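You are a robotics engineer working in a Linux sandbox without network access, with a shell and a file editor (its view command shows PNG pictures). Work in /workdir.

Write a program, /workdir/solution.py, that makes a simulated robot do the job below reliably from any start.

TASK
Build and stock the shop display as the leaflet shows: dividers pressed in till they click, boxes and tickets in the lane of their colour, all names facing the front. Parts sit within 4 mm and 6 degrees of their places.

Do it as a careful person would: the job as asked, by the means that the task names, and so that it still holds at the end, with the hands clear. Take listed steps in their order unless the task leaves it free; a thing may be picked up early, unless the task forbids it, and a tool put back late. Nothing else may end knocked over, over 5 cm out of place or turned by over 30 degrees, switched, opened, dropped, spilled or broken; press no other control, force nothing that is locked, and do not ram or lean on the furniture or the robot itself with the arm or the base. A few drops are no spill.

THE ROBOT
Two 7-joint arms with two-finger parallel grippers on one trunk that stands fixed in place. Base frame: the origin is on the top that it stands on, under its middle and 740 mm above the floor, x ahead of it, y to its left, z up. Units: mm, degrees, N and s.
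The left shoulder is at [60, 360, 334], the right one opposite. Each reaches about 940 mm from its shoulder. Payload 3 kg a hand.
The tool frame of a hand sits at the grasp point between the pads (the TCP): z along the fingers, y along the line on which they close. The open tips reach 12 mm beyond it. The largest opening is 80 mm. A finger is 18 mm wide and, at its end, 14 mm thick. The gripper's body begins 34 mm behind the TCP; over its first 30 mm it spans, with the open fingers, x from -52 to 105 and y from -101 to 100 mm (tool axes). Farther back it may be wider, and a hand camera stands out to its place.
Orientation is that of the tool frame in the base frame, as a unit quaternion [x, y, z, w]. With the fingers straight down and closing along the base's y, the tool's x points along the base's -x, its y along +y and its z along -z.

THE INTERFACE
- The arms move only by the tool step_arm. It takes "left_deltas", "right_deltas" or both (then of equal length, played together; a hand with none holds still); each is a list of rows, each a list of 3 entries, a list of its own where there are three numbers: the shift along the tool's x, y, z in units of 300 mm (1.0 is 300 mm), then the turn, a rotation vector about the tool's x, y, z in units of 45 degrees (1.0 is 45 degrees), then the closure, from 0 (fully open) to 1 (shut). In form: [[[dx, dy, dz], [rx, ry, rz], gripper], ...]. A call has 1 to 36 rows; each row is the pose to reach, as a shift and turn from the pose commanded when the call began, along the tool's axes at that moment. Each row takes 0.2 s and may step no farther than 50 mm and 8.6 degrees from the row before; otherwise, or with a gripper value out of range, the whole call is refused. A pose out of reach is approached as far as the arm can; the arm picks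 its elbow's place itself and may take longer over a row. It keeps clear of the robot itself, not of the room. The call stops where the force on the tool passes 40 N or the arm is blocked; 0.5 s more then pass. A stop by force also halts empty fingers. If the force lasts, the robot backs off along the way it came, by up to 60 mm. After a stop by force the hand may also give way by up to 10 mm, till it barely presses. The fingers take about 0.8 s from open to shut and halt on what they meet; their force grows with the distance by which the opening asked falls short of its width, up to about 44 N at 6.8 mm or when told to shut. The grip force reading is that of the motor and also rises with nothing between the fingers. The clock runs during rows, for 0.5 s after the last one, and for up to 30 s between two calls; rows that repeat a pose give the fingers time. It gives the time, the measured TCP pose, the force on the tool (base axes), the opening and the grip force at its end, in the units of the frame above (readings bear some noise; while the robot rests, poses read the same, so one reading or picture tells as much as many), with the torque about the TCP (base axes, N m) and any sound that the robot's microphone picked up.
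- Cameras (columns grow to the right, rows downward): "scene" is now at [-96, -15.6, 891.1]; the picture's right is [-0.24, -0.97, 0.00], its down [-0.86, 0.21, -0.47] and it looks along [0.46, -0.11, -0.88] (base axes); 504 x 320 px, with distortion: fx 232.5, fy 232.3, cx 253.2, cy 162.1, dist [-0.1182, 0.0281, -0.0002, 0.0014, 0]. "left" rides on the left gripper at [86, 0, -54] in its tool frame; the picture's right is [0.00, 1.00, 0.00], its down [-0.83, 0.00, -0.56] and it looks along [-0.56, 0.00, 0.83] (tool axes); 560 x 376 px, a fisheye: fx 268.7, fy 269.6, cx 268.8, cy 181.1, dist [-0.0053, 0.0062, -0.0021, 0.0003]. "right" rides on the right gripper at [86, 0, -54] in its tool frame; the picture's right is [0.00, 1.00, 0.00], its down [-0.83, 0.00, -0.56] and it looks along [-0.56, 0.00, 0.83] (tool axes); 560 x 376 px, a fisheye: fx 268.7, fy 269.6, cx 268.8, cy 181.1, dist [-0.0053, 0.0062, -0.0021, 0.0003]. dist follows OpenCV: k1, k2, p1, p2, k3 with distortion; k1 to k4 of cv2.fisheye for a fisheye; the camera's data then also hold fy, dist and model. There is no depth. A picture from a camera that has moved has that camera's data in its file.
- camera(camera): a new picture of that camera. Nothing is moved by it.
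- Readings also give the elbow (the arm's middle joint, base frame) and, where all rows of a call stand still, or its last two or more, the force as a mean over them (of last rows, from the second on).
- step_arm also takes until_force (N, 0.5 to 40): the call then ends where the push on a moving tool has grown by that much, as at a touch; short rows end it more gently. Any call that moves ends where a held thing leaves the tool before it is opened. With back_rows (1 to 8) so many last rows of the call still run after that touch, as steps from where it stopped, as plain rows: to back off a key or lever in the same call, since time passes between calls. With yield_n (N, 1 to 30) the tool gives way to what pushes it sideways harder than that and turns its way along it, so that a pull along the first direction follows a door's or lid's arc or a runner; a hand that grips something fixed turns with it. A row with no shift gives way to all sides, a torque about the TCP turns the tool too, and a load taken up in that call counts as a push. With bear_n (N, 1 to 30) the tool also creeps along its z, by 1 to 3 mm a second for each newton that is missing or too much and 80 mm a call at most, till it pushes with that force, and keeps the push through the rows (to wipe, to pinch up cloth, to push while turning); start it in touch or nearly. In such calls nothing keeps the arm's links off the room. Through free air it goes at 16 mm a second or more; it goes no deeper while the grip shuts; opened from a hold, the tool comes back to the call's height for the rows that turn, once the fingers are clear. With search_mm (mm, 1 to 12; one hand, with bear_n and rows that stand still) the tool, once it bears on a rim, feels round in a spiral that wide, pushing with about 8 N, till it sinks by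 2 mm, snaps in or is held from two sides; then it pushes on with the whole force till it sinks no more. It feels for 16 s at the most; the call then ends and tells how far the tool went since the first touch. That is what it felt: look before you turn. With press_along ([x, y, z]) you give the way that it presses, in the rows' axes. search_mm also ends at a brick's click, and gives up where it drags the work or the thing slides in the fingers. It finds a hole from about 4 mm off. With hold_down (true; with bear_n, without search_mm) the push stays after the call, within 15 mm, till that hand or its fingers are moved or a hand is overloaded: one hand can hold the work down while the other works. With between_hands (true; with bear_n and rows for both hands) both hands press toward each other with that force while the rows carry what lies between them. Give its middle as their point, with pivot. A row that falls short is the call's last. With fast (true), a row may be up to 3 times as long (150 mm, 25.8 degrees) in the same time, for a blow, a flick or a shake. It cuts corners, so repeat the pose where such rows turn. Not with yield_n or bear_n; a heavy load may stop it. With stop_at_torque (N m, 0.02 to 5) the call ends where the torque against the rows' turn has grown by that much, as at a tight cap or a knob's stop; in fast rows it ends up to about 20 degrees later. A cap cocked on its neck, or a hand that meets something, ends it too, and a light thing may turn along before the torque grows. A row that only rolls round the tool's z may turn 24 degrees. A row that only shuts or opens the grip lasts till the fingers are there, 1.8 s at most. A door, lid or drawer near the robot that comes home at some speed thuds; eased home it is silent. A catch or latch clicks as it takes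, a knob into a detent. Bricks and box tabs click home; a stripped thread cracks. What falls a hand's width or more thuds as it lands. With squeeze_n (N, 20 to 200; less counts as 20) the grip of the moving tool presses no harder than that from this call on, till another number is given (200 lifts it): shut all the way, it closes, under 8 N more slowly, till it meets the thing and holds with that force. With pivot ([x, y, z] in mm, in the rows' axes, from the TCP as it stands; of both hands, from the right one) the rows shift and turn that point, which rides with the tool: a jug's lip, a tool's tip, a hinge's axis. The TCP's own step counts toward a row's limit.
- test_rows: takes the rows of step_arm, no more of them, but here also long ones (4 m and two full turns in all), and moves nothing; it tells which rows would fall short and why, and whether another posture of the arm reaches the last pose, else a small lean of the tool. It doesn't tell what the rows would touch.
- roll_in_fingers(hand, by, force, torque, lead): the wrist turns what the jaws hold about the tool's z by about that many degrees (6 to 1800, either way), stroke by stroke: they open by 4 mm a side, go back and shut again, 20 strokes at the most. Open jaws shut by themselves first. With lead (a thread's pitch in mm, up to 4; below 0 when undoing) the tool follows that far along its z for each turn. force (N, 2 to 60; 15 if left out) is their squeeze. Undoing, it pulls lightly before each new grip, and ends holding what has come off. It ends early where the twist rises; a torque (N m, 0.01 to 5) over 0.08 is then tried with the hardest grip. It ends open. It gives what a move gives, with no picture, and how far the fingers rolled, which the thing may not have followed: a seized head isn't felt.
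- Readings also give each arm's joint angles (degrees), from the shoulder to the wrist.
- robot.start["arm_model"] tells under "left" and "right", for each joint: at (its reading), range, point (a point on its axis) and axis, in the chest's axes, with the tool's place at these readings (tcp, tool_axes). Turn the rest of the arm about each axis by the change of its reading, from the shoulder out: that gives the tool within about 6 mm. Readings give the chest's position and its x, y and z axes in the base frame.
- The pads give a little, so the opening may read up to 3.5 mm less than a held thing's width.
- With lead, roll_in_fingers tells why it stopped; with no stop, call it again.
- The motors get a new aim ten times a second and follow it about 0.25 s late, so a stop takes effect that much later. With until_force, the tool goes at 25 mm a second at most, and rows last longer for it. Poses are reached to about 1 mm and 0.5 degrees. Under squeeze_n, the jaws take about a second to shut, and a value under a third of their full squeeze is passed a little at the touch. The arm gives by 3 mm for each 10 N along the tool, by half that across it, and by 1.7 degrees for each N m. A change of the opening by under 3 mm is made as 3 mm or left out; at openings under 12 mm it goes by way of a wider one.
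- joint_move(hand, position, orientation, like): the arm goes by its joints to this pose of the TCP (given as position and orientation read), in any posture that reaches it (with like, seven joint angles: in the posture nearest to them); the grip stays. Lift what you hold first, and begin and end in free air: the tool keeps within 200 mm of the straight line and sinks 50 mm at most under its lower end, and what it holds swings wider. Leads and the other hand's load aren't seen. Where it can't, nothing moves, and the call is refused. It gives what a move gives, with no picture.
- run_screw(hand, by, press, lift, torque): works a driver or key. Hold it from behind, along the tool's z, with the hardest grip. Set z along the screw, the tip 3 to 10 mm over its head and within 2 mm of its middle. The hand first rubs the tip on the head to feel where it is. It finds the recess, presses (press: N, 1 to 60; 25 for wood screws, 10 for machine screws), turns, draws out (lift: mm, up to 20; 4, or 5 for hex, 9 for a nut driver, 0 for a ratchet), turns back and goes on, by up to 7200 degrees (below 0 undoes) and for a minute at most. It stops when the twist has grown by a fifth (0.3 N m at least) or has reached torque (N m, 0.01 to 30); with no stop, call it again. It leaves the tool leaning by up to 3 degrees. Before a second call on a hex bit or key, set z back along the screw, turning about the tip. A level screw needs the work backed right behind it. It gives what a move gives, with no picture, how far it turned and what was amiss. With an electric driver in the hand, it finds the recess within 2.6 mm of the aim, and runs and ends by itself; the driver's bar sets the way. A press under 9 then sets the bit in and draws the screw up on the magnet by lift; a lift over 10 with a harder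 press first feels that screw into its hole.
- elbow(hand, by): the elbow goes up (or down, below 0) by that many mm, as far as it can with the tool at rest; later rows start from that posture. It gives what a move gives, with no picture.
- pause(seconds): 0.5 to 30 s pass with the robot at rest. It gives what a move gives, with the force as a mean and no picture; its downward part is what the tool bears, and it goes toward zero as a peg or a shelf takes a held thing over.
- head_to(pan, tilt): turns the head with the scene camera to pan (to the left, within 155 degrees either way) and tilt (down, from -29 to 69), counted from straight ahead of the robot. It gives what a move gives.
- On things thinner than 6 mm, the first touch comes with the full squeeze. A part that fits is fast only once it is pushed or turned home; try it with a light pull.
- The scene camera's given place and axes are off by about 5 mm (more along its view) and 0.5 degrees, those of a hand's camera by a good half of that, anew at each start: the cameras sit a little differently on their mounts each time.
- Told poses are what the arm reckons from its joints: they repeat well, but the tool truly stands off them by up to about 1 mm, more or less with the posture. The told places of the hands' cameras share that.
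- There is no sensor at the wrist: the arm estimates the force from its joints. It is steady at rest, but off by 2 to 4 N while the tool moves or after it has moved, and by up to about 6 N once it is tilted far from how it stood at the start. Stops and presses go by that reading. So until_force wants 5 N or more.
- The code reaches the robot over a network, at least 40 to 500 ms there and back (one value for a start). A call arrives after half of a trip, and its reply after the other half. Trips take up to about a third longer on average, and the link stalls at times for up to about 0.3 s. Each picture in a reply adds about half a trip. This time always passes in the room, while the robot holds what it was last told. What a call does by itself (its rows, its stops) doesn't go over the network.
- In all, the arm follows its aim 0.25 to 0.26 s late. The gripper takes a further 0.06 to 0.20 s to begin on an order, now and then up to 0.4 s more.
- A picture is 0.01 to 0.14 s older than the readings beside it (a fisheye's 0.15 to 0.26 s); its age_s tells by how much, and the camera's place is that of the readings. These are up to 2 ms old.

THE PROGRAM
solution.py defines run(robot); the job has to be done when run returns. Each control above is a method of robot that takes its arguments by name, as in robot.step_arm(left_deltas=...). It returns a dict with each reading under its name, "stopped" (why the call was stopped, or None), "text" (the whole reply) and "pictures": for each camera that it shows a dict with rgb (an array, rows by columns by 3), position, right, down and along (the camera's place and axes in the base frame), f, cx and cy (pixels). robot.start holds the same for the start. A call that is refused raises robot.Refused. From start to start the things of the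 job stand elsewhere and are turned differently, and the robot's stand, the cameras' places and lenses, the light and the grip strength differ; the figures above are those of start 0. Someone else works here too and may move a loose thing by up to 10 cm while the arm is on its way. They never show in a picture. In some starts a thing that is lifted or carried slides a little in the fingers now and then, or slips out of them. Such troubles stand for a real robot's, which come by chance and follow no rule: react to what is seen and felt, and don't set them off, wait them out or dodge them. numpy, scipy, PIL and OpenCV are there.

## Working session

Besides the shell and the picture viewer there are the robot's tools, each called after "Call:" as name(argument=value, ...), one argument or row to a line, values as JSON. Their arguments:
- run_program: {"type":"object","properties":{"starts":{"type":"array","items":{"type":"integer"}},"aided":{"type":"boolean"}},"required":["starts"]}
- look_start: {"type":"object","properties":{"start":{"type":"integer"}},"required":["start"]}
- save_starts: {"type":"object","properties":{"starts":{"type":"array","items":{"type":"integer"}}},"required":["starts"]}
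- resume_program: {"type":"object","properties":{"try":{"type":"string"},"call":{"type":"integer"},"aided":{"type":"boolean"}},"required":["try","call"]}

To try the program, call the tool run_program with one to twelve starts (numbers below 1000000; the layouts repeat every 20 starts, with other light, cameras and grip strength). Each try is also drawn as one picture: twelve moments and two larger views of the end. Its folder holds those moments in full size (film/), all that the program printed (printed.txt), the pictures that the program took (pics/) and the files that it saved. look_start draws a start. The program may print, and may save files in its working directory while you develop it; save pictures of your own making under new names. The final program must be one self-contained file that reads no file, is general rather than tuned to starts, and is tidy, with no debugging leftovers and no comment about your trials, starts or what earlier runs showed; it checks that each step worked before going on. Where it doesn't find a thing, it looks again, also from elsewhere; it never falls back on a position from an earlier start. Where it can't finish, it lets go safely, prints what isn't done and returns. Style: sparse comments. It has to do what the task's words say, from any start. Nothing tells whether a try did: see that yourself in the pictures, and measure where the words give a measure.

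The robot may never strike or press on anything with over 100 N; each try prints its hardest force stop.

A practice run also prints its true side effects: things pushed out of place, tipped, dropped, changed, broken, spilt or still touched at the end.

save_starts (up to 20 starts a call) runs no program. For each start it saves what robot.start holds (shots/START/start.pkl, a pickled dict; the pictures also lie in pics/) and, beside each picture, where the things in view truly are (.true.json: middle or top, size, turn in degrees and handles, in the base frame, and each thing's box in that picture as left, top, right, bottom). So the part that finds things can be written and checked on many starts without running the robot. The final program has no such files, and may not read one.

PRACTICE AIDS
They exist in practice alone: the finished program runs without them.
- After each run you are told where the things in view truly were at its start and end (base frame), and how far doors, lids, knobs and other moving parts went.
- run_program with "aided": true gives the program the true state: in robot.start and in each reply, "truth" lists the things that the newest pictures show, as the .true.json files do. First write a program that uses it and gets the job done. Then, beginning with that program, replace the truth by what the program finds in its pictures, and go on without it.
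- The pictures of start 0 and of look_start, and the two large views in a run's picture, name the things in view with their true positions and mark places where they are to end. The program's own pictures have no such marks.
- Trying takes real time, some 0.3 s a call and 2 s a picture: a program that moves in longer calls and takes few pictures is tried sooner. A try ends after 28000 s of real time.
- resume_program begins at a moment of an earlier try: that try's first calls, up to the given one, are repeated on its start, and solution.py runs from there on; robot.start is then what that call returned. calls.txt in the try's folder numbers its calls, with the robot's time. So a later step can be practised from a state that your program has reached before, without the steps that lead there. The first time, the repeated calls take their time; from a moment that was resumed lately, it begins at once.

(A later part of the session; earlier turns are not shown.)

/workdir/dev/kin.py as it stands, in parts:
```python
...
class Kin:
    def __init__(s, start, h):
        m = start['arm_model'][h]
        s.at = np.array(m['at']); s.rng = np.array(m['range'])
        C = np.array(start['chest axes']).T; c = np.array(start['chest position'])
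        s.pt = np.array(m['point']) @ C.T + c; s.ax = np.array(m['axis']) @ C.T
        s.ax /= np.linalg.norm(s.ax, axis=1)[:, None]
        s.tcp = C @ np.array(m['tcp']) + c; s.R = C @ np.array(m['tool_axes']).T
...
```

View /workdir/pics/a.png

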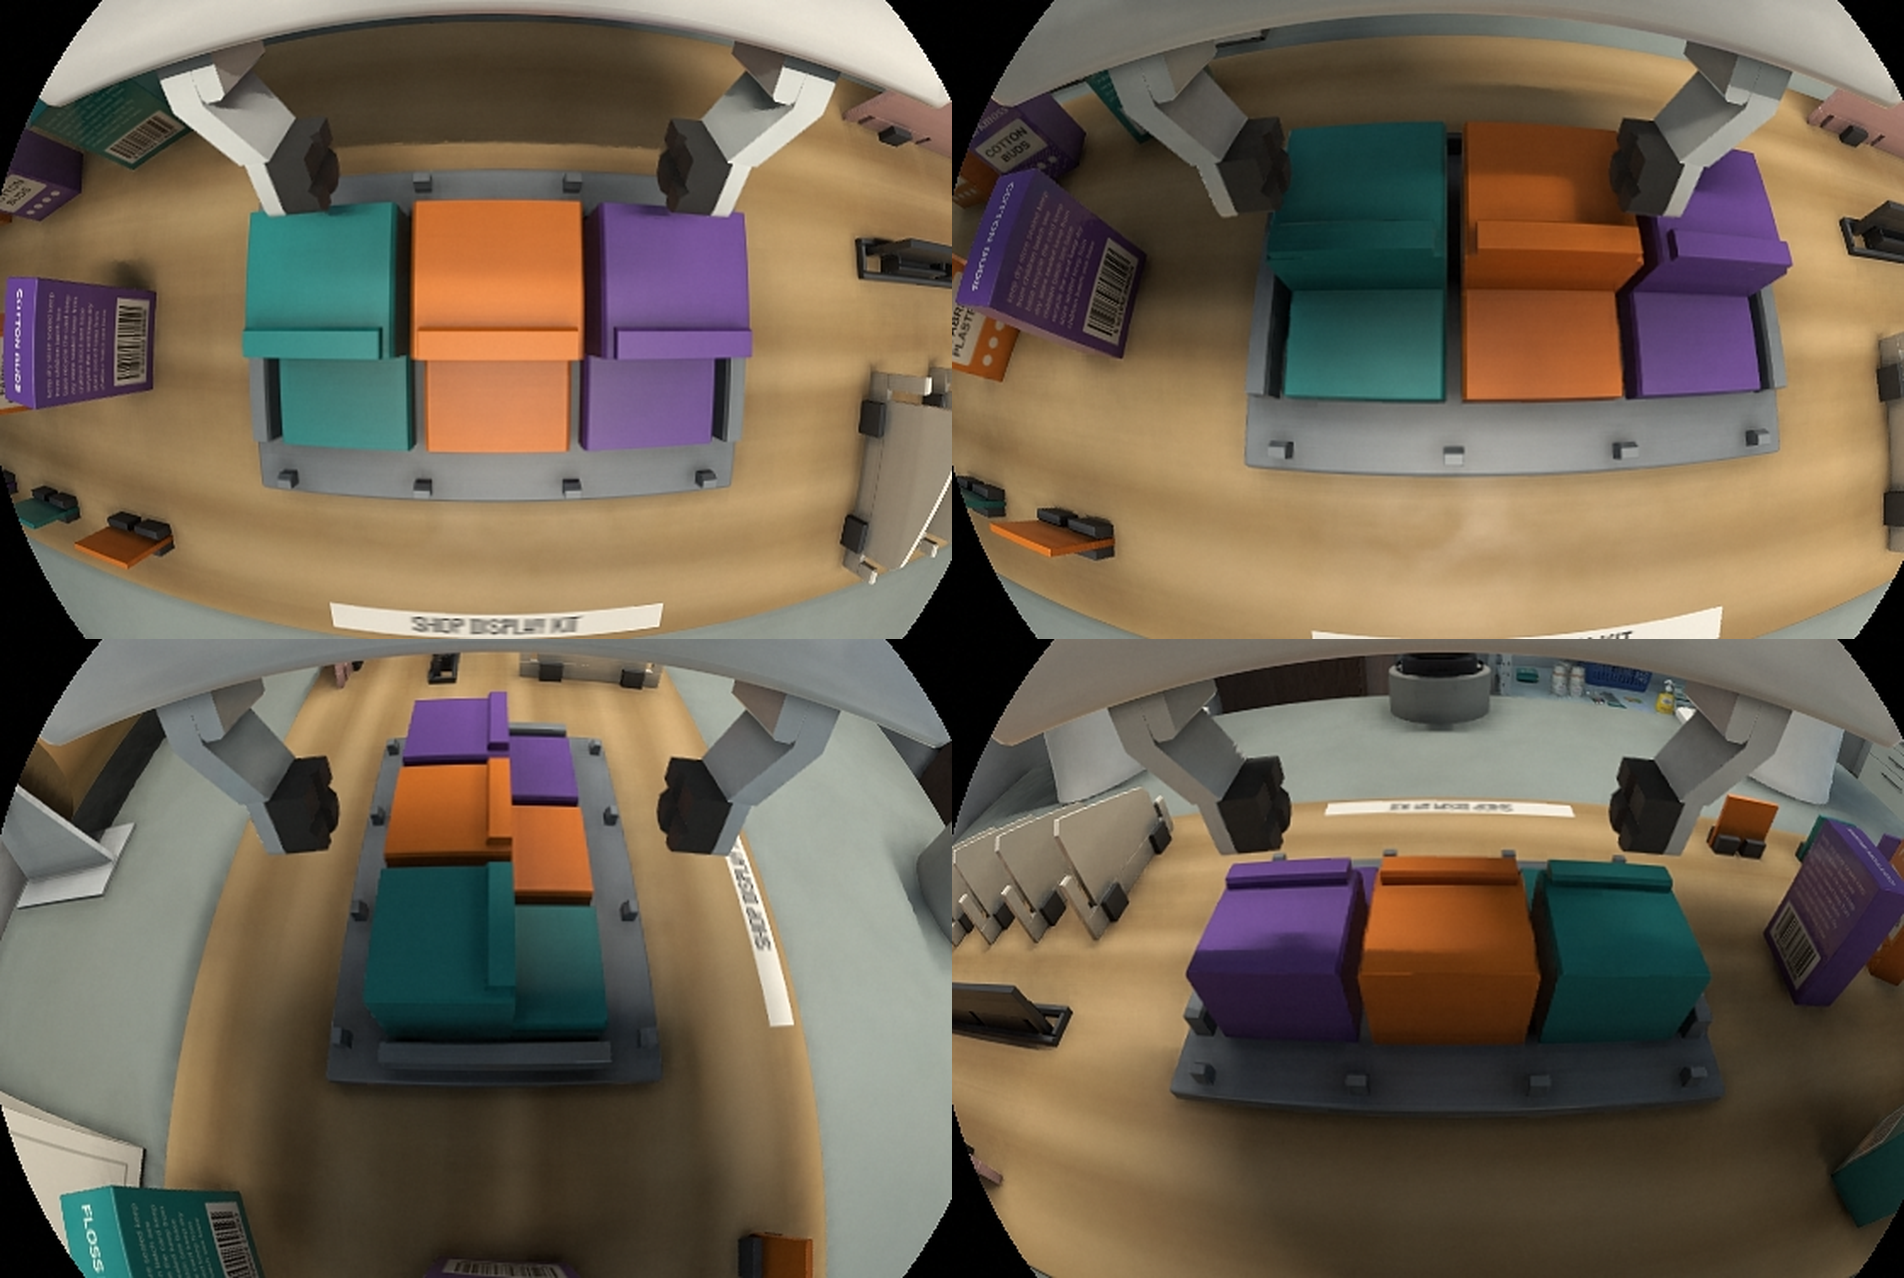

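View /workdir/pics/b.png

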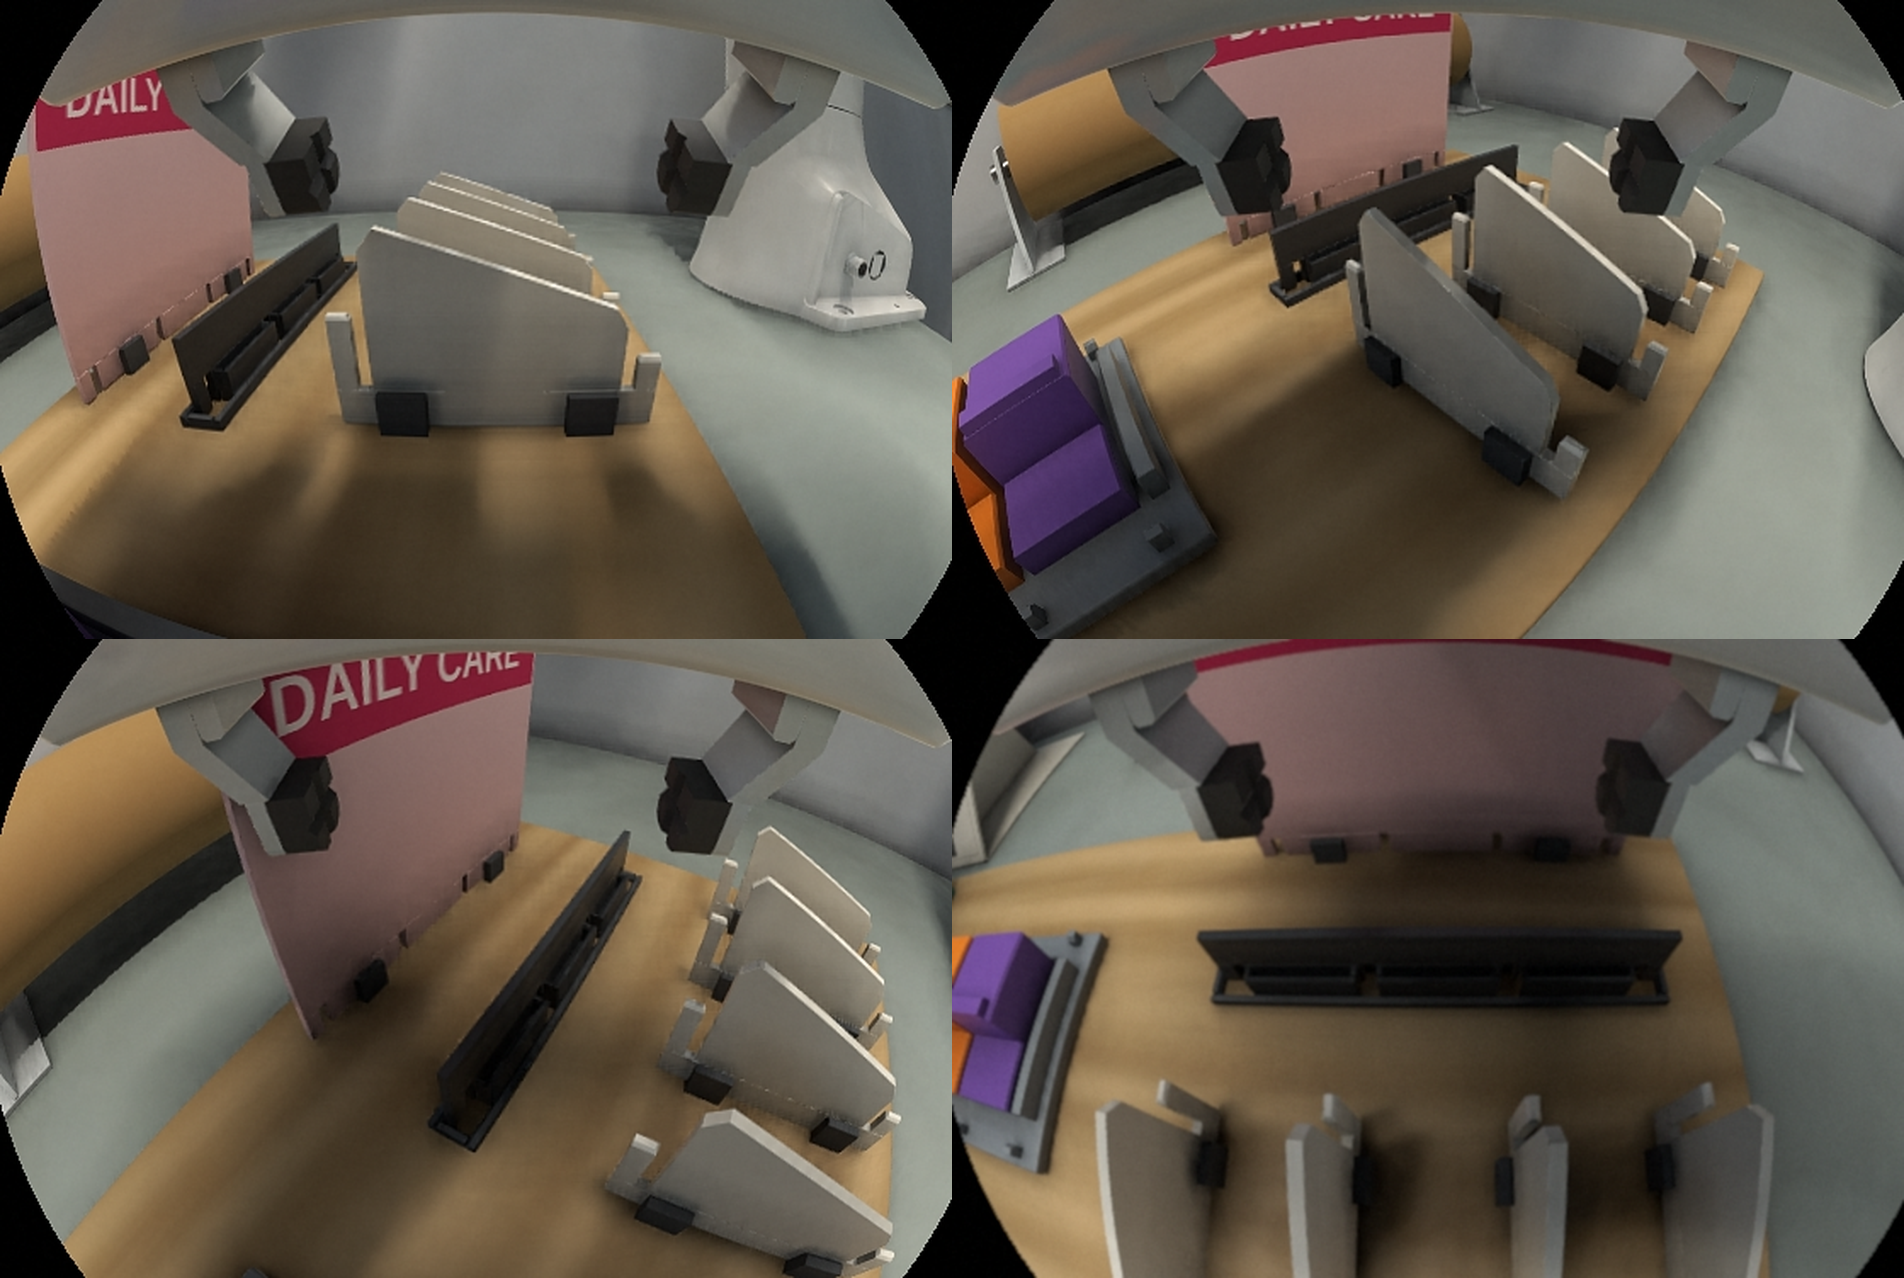

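View /workdir/pics/c.png

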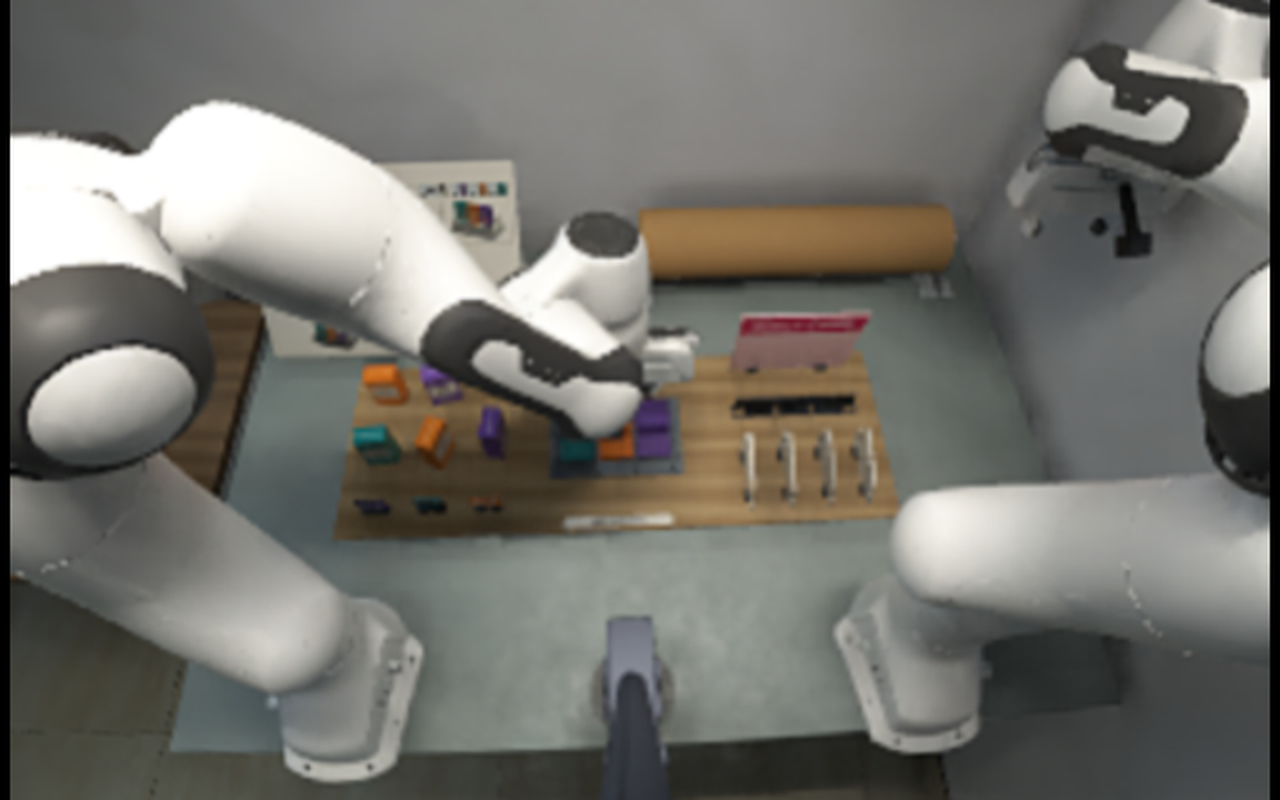

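```bash
cd /workdir; cat > dev/vis.py <<'E'
import numpy as np, cv2, pickle
from scipy.spatial.transform import Rotation as Rot
class Cam:
    def __init__(s, p, dt=(0,0,0), dr=(0,0,0)):
        s.p = p; s.rgb = p['rgb']
        R = np.array([p['right'], p['down'], p['along']], float).T
        u,_,v = np.linalg.svd(R); R = u@v
        s.c = np.array(p['position'], float) + R @ np.array(dt,float)
        s.R = R @ Rot.from_rotvec(np.array(dr,float), degrees=True).as_matrix()
        s.f = np.array([p['f'], p['fy']]); s.o = np.array([p['cx'], p['cy']]); s.k = p['dist']; s.fish = p['model'] == 'fisheye'
    def proj(s, X):
        Y = (np.asarray(X, float) - s.c) @ s.R; k = s.k
        if s.fish:
            r = np.hypot(Y[..., 0], Y[..., 1]) + 1e-9; t = np.arctan2(r, Y[..., 2]); t2 = t * t
            d = t * (1 + t2 * (k[0] + t2 * (k[1] + t2 * (k[2] + t2 * k[3]))))
            return Y[..., :2] * (d / r)[..., None] * s.f + s.o
        x, y = Y[..., 0] / Y[..., 2], Y[..., 1] / Y[..., 2]; r2 = x * x + y * y
        g = 1 + r2 * (k[0] + r2 * (k[1] + r2 * k[4]))
        return np.stack([x * g + 2 * k[2] * x * y + k[3] * (r2 + 2 * x * x), y * g + k[2] * (r2 + 2 * y * y) + 2 * k[3] * x * y], -1) * s.f + s.o
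    def ray(s, uv):
        m = (np.asarray(uv, float) - s.o) / s.f; k = s.k
        d = np.linalg.norm(m, axis=-1) + 1e-9; t = d.copy()
        for _ in range(6):
            t2 = t * t; t = d / (1 + t2 * (k[0] + t2 * (k[1] + t2 * (k[2] + t2 * k[3]))))
        return np.concatenate([m * (np.sin(t) / d)[..., None], np.cos(t)[..., None]], -1) @ s.R.T
def load(f, *a): return Cam(pickle.load(open(f, 'rb')), *a)
def ortho(cam, o, u, v, ur, vr, sc=6, grid=10, gamma=1.0):
    a = np.arange(ur[0], ur[1], 1 / sc); b = np.arange(vr[1], vr[0], -1 / sc)
    X = np.array(o,float) + a[None, :, None] * np.array(u) + b[:, None, None] * np.array(v)
    m = cam.proj(X).astype(np.float32)
    im = cv2.remap(cam.rgb, m[..., 0], m[..., 1], cv2.INTER_CUBIC)
    im = (255*(im/255.)**gamma).astype(np.uint8)
    for x in range(int(np.ceil(ur[0] / grid)) * grid, int(ur[1]), grid):
        px = int(round((x - ur[0]) * sc)); cv2.putText(im, str(x), (px + 2, 12), 0, 0.4, (255, 255, 0))
        for y in range(int(np.ceil(vr[0] / grid)) * grid, int(vr[1]), grid):
            py = int(round((vr[1] - y) * sc)); cv2.drawMarker(im, (px, py), (0, 255, 0), cv2.MARKER_CROSS, 7)
    for y in range(int(np.ceil(vr[0] / grid)) * grid, int(vr[1]), grid):
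        cv2.putText(im, str(y), (0, int((vr[1] - y) * sc) - 2), 0, 0.4, (255, 255, 0))
    return im
def save(name, ims, cols=1):
    h = max(i.shape[0] for i in ims); w = max(i.shape[1] for i in ims)
    W = np.zeros((h * ((len(ims) + cols - 1) // cols), w * cols, 3), np.uint8)
    for k, i in enumerate(ims): W[h * (k // cols):h * (k // cols) + i.shape[0], w * (k % cols):w * (k % cols) + i.shape[1]] = i
    cv2.imwrite(name, W[..., ::-1])
def tri(cams, uvs):
    A = np.zeros((3, 3)); b = np.zeros(3)
    for c, uv in zip(cams, uvs):
        d = c.ray(np.array(uv,float)); M = np.eye(3) - np.outer(d, d); A += M; b += M @ c.c
    return np.linalg.solve(A, b)
E
cat > /tmp/t.py <<'E'
import sys; sys.path.insert(0,'/workdir/dev')
from vis import *
R='runs/004_start8/'
C={n:load(R+n+'.pkl') for n in 'b0 b4 b7 b10'.split()}
org={'b0':(0,0),'b4':(952,0),'b7':(0,639),'b10':(952,639)}
def P(n,x,y): return (559.5-(x-org[n][0])/1.7, 375.5-(y-org[n][1])/1.7)
def T(name,**k): print(name,(tri([C[n] for n in k],[P(n,*k[n]) for n in k])-[353,10,0]).round(1))
T('teal front-left top',b0=(283,446),b4=(1284,397),b7=(606,1020))
T('teal front-right top',b0=(410,451),b4=(1442,400),b7=(590,906))
T('teal back-left top',b0=(251,213),b4=(1291,128),b7=(364,985),b10=(1707,970))
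T('teal back-right top',b0=(390,203),b4=(1446,122),b7=(382,868),b10=(1556,975))
T('teal lip fl',b0=(244,357),b7=(515,978))
T('teal lip fr',b0=(378,359),b7=(513,862))
T('plate fl',b0=(263,487),b4=(1246,466),b7=(662,1080))
T('peg',b0=(423,490),b4=(1454,459),b7=(631,908))
T('wall',b0=(258,441),b7=(610,1043))
ims=[ortho(load(R+'d0.pkl'),(283,-173,9),(1,0,0),(0,0,1),(-60,60),(-5,72),8,10)]
save('pics/a.png',ims)
E
python3 /tmp/t.py
```

```text
teal front-left top [-41.5  77.7  28. ]
teal front-right top [-41.1  29.4  25.7]
teal back-left top [37.5 76.8 54.3]
teal back-right top [38.  30.  51.7]
teal lip fl [-7.8 75.2 57.9]
teal lip fr [-8.  32.4 56. ]
plate fl [-64.9  96.9  13.1]
peg [-58.9  26.1  19.8]
wall [-40.7  87.2  31.1]
```

View /workdir/pics/a.png

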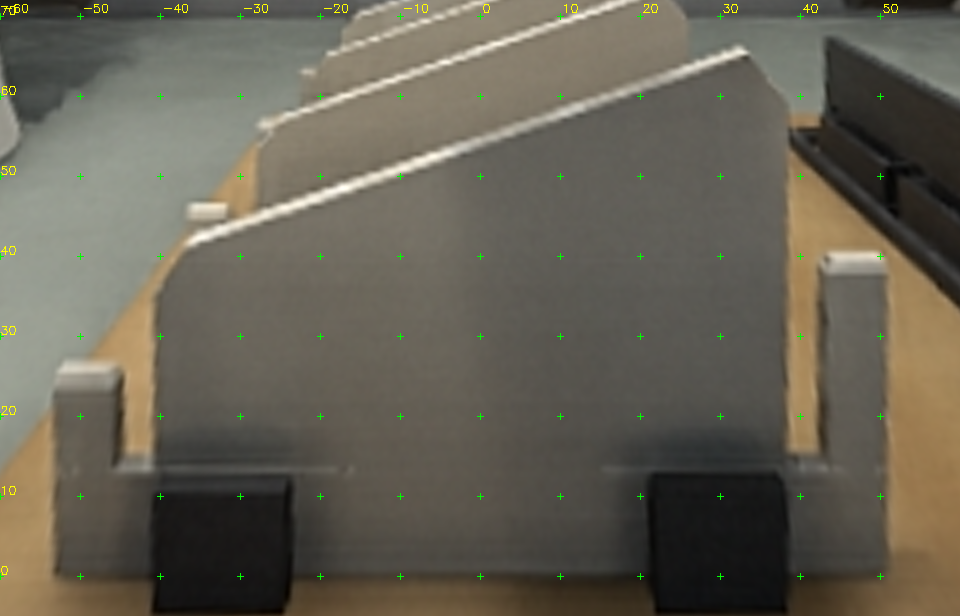

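```bash
cd /workdir; cat > dev/geo.py <<'E'
from vis import *
from scipy.ndimage import map_coordinates
def prism(poly, y0, y1):
    "convex xz polygon (ccw) extruded in y"
    p = np.array(poly, float); n = len(p)
    V = np.r_[np.c_[p[:, 0], np.full(n, y0), p[:, 1]], np.c_[p[:, 0], np.full(n, y1), p[:, 1]]]
    E = [(i, (i + 1) % n) for i in range(n)] + [(n + i, n + (i + 1) % n) for i in range(n)] + [(i, n + i) for i in range(n)]
    d = np.roll(p, -1, 0) - p; N = np.c_[d[:, 1], np.zeros(n), -d[:, 0]]; N /= np.linalg.norm(N, axis=1)[:, None]
    N = np.r_[N, [[0, -1, 0], [0, 1, 0]]]; D = np.r_[(N[:n] * V[:n]).sum(1), -y0, y1]
    return dict(V=V, E=np.array(E), N=N, D=D)
def box(x0, x1, y0, y1, z0, z1):
    return prism([(x0, z0), (x1, z0), (x1, z1), (x0, z1)], min(y0,y1), max(y0,y1))
def place(S, R, t):
    return [dict(V=s['V'] @ R.T + t, E=s['E'], N=s['N'] @ R.T, D=s['D'] + (s['N'] @ R.T) @ t) for s in S]
def hidden(S, c, X, eps=0.3):
    d = X - c; L = np.linalg.norm(d, axis=1); h = np.zeros(len(X), bool)
    for s in S:
        den = d @ s['N'].T; num = s['D'] - 0.05 - s['N'] @ c
        with np.errstate(all='ignore'): t = num / den
        t0 = np.where(den < 0, t, -np.inf).max(1); t1 = np.where(den >= 0, t, np.inf).min(1)
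        h |= (t0 < t1) & (t0 < 1 - eps / L) & (t1 > 0)
    return h
def samples(S, step=2.):
    I = []; off = 0
    for s in S:
        for a, b in s['E']:
            L = np.linalg.norm(s['V'][a] - s['V'][b]); n = max(1, int(L / step))
            I += [(off + a, off + b, (k + .5) / n) for k in range(n)]
        off += len(s['V'])
    I = np.array(I); return I[:, 0].astype(int), I[:, 1].astype(int), I[:, 2]
def points(S, sm):
    V = np.concatenate([s['V'] for s in S]); a, b, t = sm
    return V[a] + (V[b] - V[a]) * t[:, None], V[b] - V[a]
def fingers(cam, w=80):
    p, R = cam.p['tcp']
    S = [box(-11, 11, s * (w / 2 - 2), s * (w / 2 + 17), -20, 13) for s in (1, -1)] + [box(-12, 12, s * (w / 2 + 3), s * (w / 2 + 30), -40, -8) for s in (1, -1)] + [box(-33, 33, -105, 105, -100, -34)]
    return place(S, R, p)
def measure(cam, X, T, rad):
    uv = cam.proj(X); t = cam.proj(X + T / np.linalg.norm(T, axis=1)[:, None]) - uv
    t /= np.linalg.norm(t, axis=1)[:, None] + 1e-9; n = np.c_[-t[:, 1], t[:, 0]]
    if not hasattr(cam, 'sm'): cam.sm = cv2.GaussianBlur(cam.rgb.astype(np.float32), (0, 0), 0.7)
    k = np.arange(-rad - 1, rad + 1.01, 0.5)
    prof = 0
    for o in (-1.5, 0, 1.5):
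        g = (uv[:, None] + k[None, :, None] * n[:, None] + o * t[:, None]).astype(np.float32)
        prof = prof + cv2.remap(cam.sm, g[..., 0], g[..., 1], cv2.INTER_CUBIC) / 3
    G = np.linalg.norm(prof[:, 2:] - prof[:, :-2], axis=2); k = k[1:-1]
    pk = (G[:, 1:-1] >= G[:, 2:]) & (G[:, 1:-1] > G[:, :-2])
    sc = np.where(pk, G[:, 1:-1] * np.exp(-0.5 * (k[1:-1] / (0.6 * rad)) ** 2), 0)
    j = sc.argmax(1) + 1; r = np.arange(len(j)); a, b, c = G[r, j - 1], G[r, j], G[r, j + 1]
    d = k[j] + 0.25 * (a - c) / (a - 2 * b + c - 1e-9)
    ok = (sc.max(1) > 0) & (b > 4) & (uv[:, 0] > 8) & (uv[:, 0] < 552) & (uv[:, 1] > 8) & (uv[:, 1] < 368) & (np.linalg.norm(uv - cam.o, axis=1) < 280)
    return uv + d[:, None] * n, n, ok, b
def overlay(cam, S, occ=(), sc=3, gamma=1., pad=15):
    X, T = points(S, samples(S, 1.)); uv = cam.proj(X[~hidden(list(S) + list(occ), cam.c, X)])
    im = cv2.resize((255 * (cam.rgb / 255.) ** gamma).astype(np.uint8), None, fx=sc, fy=sc, interpolation=cv2.INTER_CUBIC)
    q = np.round((uv + .5) * sc - .5).astype(int); q = q[(q[:, 0] >= 0) & (q[:, 1] >= 0) & (q[:, 0] < im.shape[1]) & (q[:, 1] < im.shape[0])]
    im[q[:, 1], q[:, 0]] = (255, 255, 0)
    lo = np.maximum(q.min(0) - pad * sc, 0); hi = q.max(0) + pad * sc
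    return np.ascontiguousarray(im[lo[1]:hi[1], lo[0]:hi[0]][::-1, ::-1])
def fitgeo(model, g0, pics, cal0=None, calsd=(3,)*3+(.4,)*3, occ=(), rads=(8, 6, 4, 3, 2, 2, 2), gsd=1.5, vsd=(.3, .05), w=80):
    keys = list(g0); ng = len(keys); nv = len(pics)
    x0 = np.r_[[g0[k] for k in keys], np.zeros(6) if cal0 is None else cal0, np.zeros(6 * nv)]; x = x0.copy()
    sd = np.r_[[gsd] * ng, calsd, ([vsd[0]] * 3 + [vsd[1]] * 3) * nv]
    M = lambda x: model(dict(zip(keys, x[:ng])))
    def cam(x, i):
        c = x[ng:ng + 6] + x[ng + 6 + 6 * i:ng + 12 + 6 * i]; return Cam(pics[i], c[:3], c[3:])
    sm = samples(M(x))
    for it, rad in enumerate(rads):
        S = M(x); X, T = points(S, sm); obs = []
        for i in range(nv):
            c = cam(x, i); m, n, ok, b = measure(c, X, T, rad)
            ok &= ~hidden(S + list(occ) + fingers(c, w), c.c, X); obs.append((ok, m[ok], n[ok], np.minimum(b[ok] / 20, 1)))
        def res(x):
            X, _ = points(M(x), sm)
            return np.concatenate([((cam(x, i).proj(X[o[0]]) - o[1]) * o[2]).sum(1) for i, o in enumerate(obs)])
        r = res(x); J = np.array([(res(x + 1e-2 * e) - r) / 1e-2 for e in np.eye(len(x))]).T; dx = np.zeros(len(x))
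        sdi = sd.copy()
        if it < 2: sdi[:ng] *= 0.05
        for _ in range(8):
            e = r + J @ dx; W = np.concatenate([o[3] for o in obs]) / (1 + (e / (0.25 * rad)) ** 2) ** 2
            H = J.T @ (J * W[:, None]) + np.diag(1 / sdi ** 2)
            dx = -np.linalg.solve(H, J.T @ (W * r) + (x - x0) / sdi ** 2)
        x = x + dx
    s = np.sqrt(np.diag(np.linalg.inv(H)))
    print('n', len(e), 'med', np.median(np.abs(e)).round(2), 'cal', x[ng:ng + 6].round(2))
    print(', '.join(f'{k}={v:.2f}({u:.2f})' for k, v, u in zip(keys, x, s)))
    print('view', np.abs(x[ng + 6:].reshape(-1, 6)).max(0).round(2))
    return M(x), [cam(x, i) for i in range(nv)], x[ng:ng + 6]
E
cat > dev/fitbase.py <<'E'
from geo import *
R='/workdir/runs/004_start8/'
pics=[pickle.load(open(R+f'b{i}.pkl','rb')) for i in range(11)]
def base(g):
    S=[box(-g['L'],g['L'],-g['W'],g['W'],0,g['T'])]
    for y in (-1,0,1):
        y=y*g['pitch']
        S+=[box(g['f'],g['m'],y-g['hw'],y+g['hw'],g['T'],g['h1']),box(g['m'],g['b'],y-g['hw2'],y+g['hw2'],g['T'],g['h2']),box(g['lf'],g['lb'],y-g['lw'],y+g['lw'],g['h2'],g['h3'])]
    for s in (1,-1):
        S+=[box(-g['wl'],g['wl'],s*g['wi'],s*g['wo'],g['T'],g['wh'])]
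        for y in (-1.5,-.5,.5,1.5): S+=[box(s*g['pi'],s*g['po'],y*g['pitch']-g['pw'],y*g['pitch']+g['pw'],g['T'],g['ph'])]
    return place(S,Rot.from_euler('z',g['yaw'],degrees=True).as_matrix(),np.array([g['x'],g['y'],9]))
g=dict(x=353,y=10,yaw=0,L=62,W=96,T=5,pitch=56,f=-39,m=-5,b=39,hw=25,hw2=25,h1=19,h2=45,h3=50,lf=-5,lb=3,lw=23,wl=39,wi=87,wo=93,wh=21,pi=53,po=57,pw=2.5,ph=11)
S,C,cal=fitgeo(base,g,pics,rads=(10,8,6,5,4,3,2,2,2))
save('/workdir/pics/a.png',[overlay(C[i],S,fingers(C[i]),3,.7,5) for i in (4,8,6,10)],2)
E
cd dev; python3 fitbase.py
```

```text
n 13980 med 0.27 cal [ 0.92  1.39  0.83  0.04  0.13 -0.04]
x=352.58(0.12), y=9.93(0.12), yaw=-0.00(0.08), L=62.20(0.13), W=95.83(0.20), T=8.25(0.18), pitch=54.10(0.11), f=-39.19(0.09), m=-6.22(0.05), b=39.20(0.09), hw=23.54(0.06), hw2=24.58(0.05), h1=20.46(0.18), h2=43.92(0.19), h3=49.56(0.20), lf=-6.13(0.04), lb=1.61(0.05), lw=21.59(0.06), wl=39.15(0.10), wi=84.72(0.18), wo=91.18(0.19), wh=20.53(0.19), pi=52.92(0.12), po=58.17(0.13), pw=2.86(0.05), ph=13.60(0.26)
view [0.42 0.48 0.54 0.05 0.02 0.05]
```

View /workdir/pics/a.png

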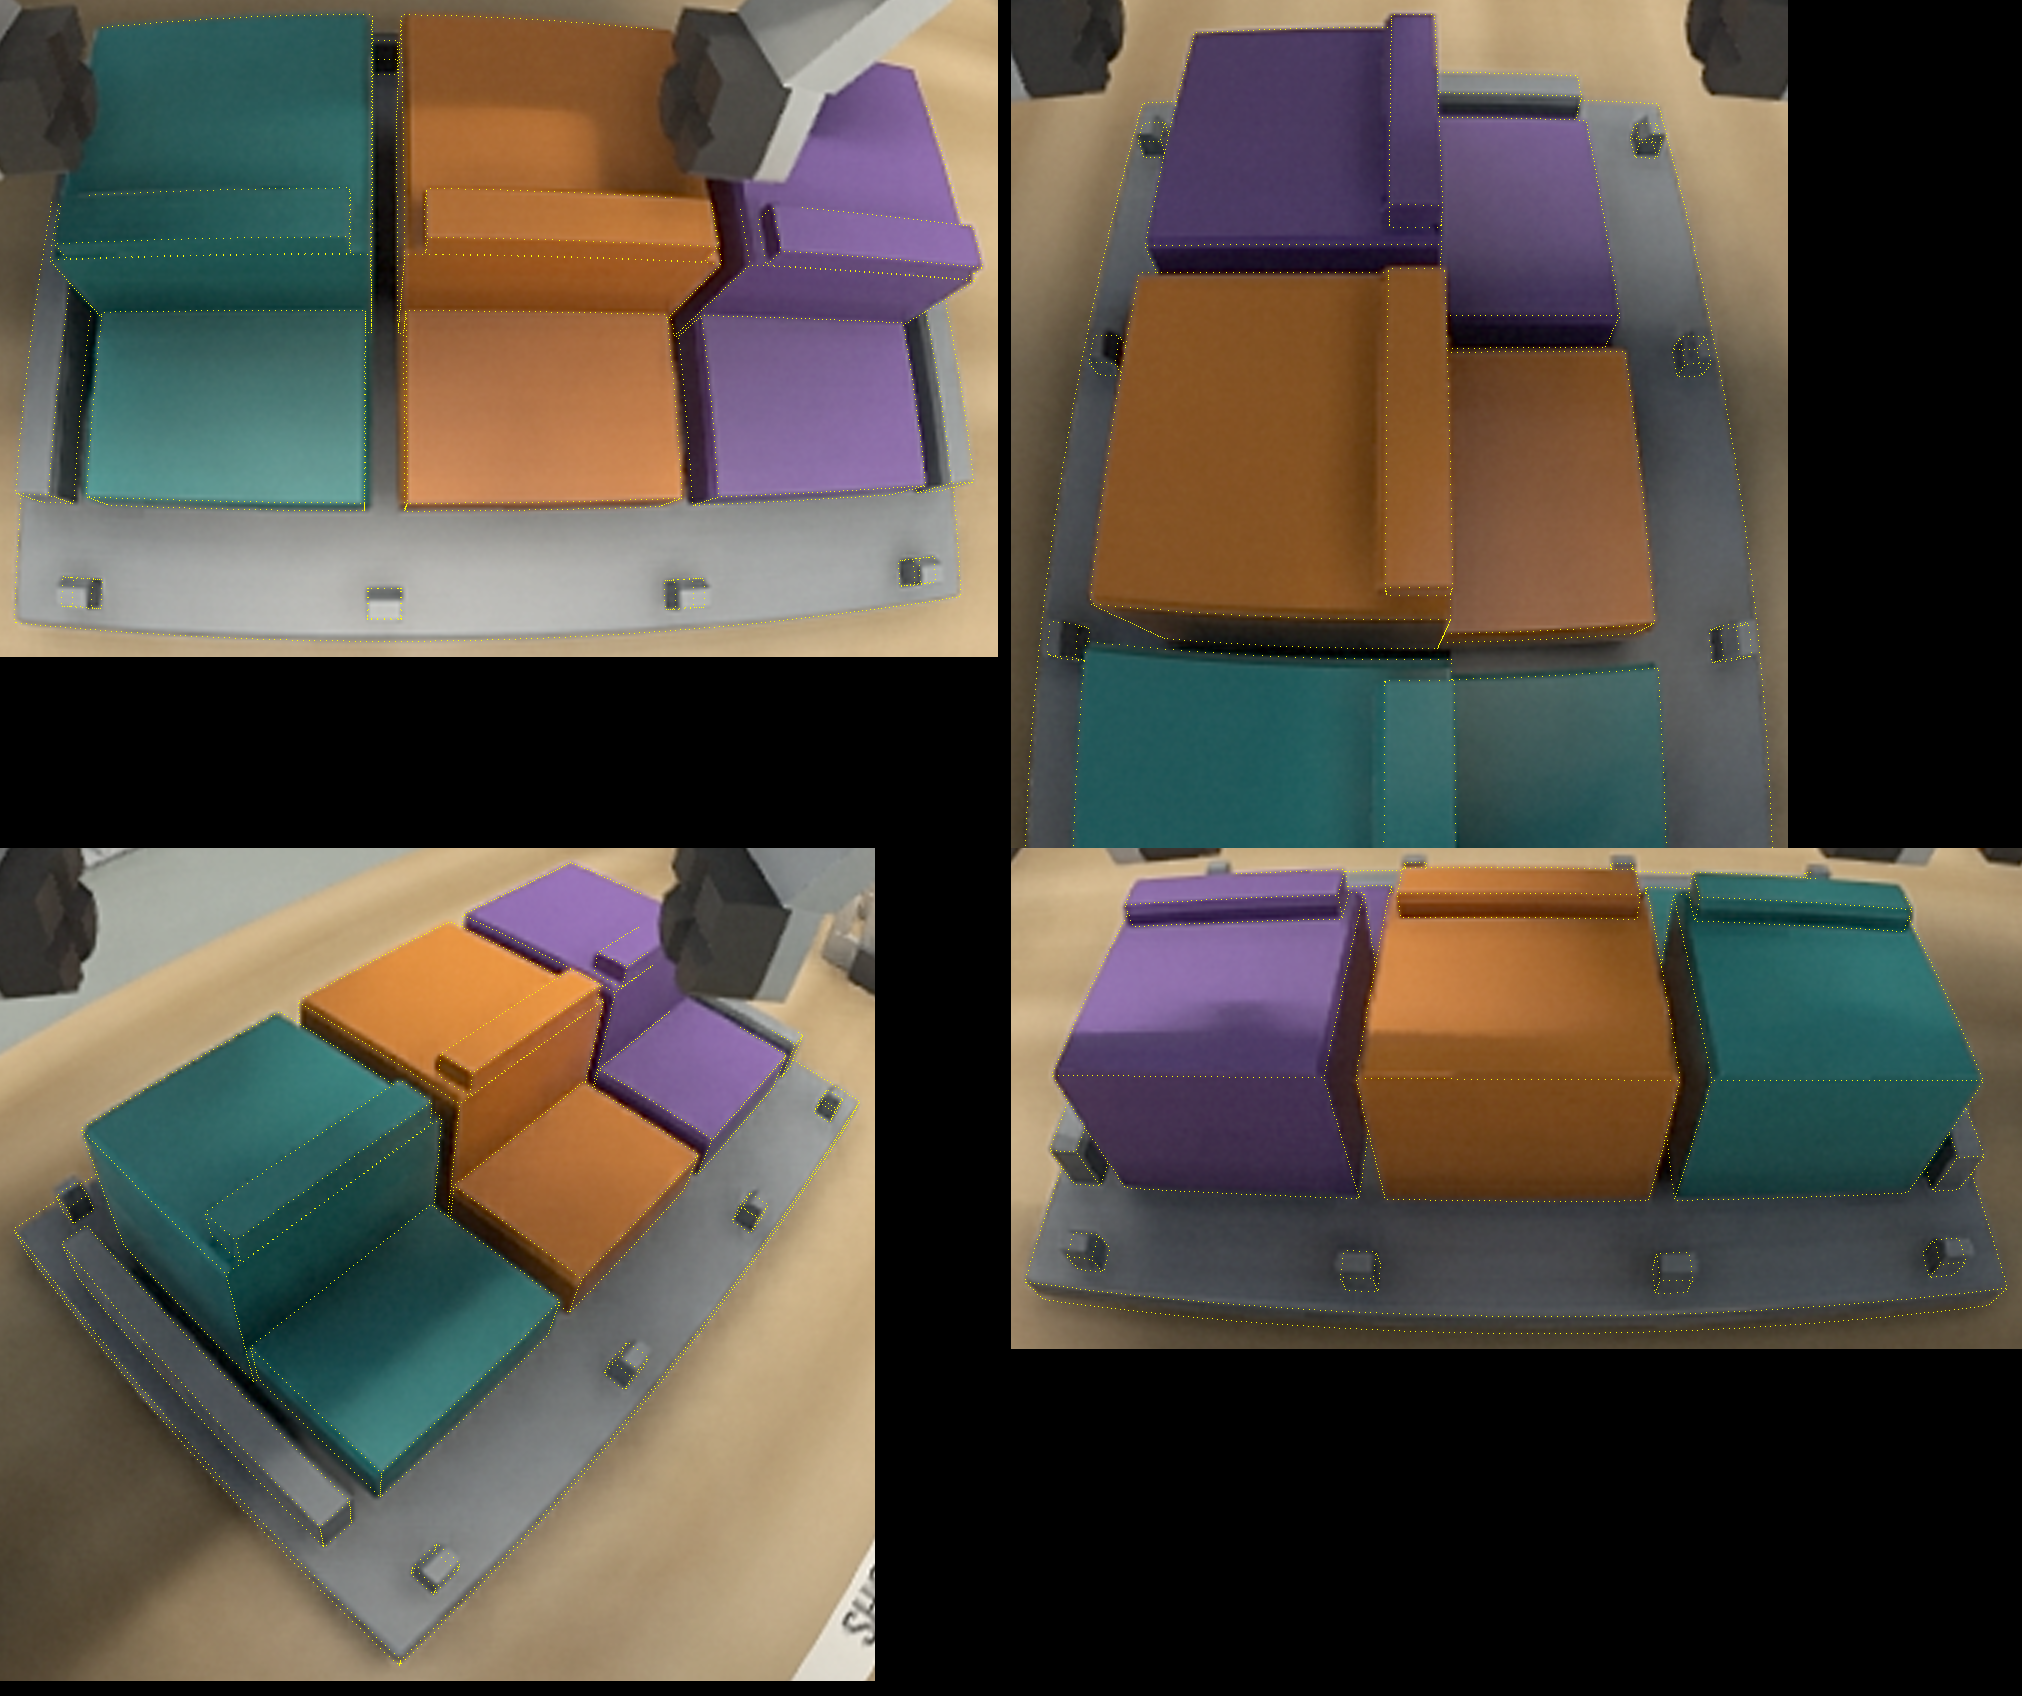

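```bash
cd /workdir/dev; sed -i 's/^g=dict.*/g=dict(x=352.6,y=10,yaw=0,L=62,W=96,T=8,pitch=54,f=-39,m=-6.2,b=39,hw=24.6,hw2=24.6,h1=20,h2=44,h3=50,lf=-6.2,lb=1.6,lw=21.6,wl=39,wi=83.5,wo=90,wh=20,pi=53,po=58,pw=2.5,ph=14)/; s/rads=(10,8,6,5,4,3,2,2,2)/rads=(4,3,3,2,2,2)/' fitbase.py; cat >> fitbase.py <<'E'
np.save('cal8.npy',cal)
save('/workdir/pics/a.png',[ortho(C[4],(352.6,10,29),(0,1,0),(1,0,0),(15,100),(-65,10),10,5,.7),ortho(C[10],(352.6+39,10,9),(0,1,0),(0,0,1),(15,100),(-10,60),10,5,.6)],2)
E
python3 fitbase.py
cat > fitdiv.py <<'E'
from geo import *
R='/workdir/runs/004_start8/'
pics=[pickle.load(open(R+f'{i}.pkl','rb')) for i in 'd0 d1 d2 d3 r0'.split()]
cal=np.load('cal8.npy')
def div(g):
    t=g['t']/2; out=[]
    S=[prism([(g['bf'],0),(g['bb'],0),(g['bb'],g['zb']),(g['xb'],g['H']),(g['xf'],g['zf2']),(g['bf'],g['zf'])],-t,t),
       box(-g['L'],g['L'],-t,t,0,g['sf']),box(-g['L'],g['pf'],-t,t,0,g['hf']),box(g['pb'],g['L'],-t,t,0,g['hb'])]
    for i in range(3):
        out+=place(S,np.eye(3),np.array([g['x'],g['y']-g['p']*i,9]))
        out+=place([box(a*g['ca'],a*g['cb'],b*g['ci'],b*g['co'],0,g['ch']) if a>0 else box(-g['cb'],-g['ca'],b*g['ci'],b*g['co'],0,g['ch']) for a in (1,-1) for b in (1,-1)],np.eye(3),np.array([g['cx'],g['y']-g['p']*i,9]))
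    return out
g=dict(x=283,cx=283,y=-175,p=56,t=4,bf=-39.5,bb=39.5,zb=60,xb=34,H=66,xf=-35.5,zf2=42,zf=37,L=52,sf=14,pf=-44,hf=25,pb=44,hb=39,ca=22,cb=38,ci=2.5,co=6.5,ch=13)
S,C,cal=fitgeo(div,g,pics,cal,(.1,)*3+(.02,)*3,rads=(6,5,4,3,3,2,2,2))
save('/workdir/pics/b.png',[overlay(C[i],S,fingers(C[i]),3,.7,5) for i in (0,1,2,3)],2)
E
python3 fitdiv.py
```

```text
n 13500 med 0.27 cal [ 0.9   1.39  0.97  0.03  0.14 -0.04]
x=352.58(0.12), y=9.94(0.12), yaw=-0.00(0.08), L=62.13(0.13), W=95.68(0.20), T=8.32(0.18), pitch=54.03(0.11), f=-39.16(0.09), m=-6.24(0.05), b=39.16(0.09), hw=23.51(0.06), hw2=24.54(0.05), h1=20.51(0.18), h2=43.92(0.20), h3=49.56(0.20), lf=-6.13(0.04), lb=1.59(0.05), lw=21.57(0.07), wl=39.11(0.10), wi=84.60(0.18), wo=91.06(0.19), wh=20.59(0.19), pi=52.89(0.12), po=58.09(0.13), pw=2.87(0.04), ph=16.34(0.20)
view [0.36 0.45 0.52 0.05 0.02 0.05]
n 5067 med 0.25 cal [ 0.9   1.34  0.96  0.05  0.14 -0.04]
x=282.47(0.18), cx=282.53(0.18), y=-174.96(0.19), p=56.02(0.09), t=3.98(0.06), bf=-39.53(0.10), bb=39.55(0.08), zb=59.47(0.25), xb=34.65(0.15), H=65.54(0.11), xf=-35.83(0.22), zf2=41.39(0.12), zf=35.06(0.43), L=51.93(0.08), sf=12.41(0.12), pf=-44.51(0.11), hf=24.81(0.15), pb=44.47(0.09), hb=38.16(0.13), ca=21.97(0.08), cb=38.07(0.09), ci=3.05(0.11), co=7.40(0.08), ch=14.19(0.11)
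view [0.43 0.68 0.27 0.07 0.03 0.02]
```

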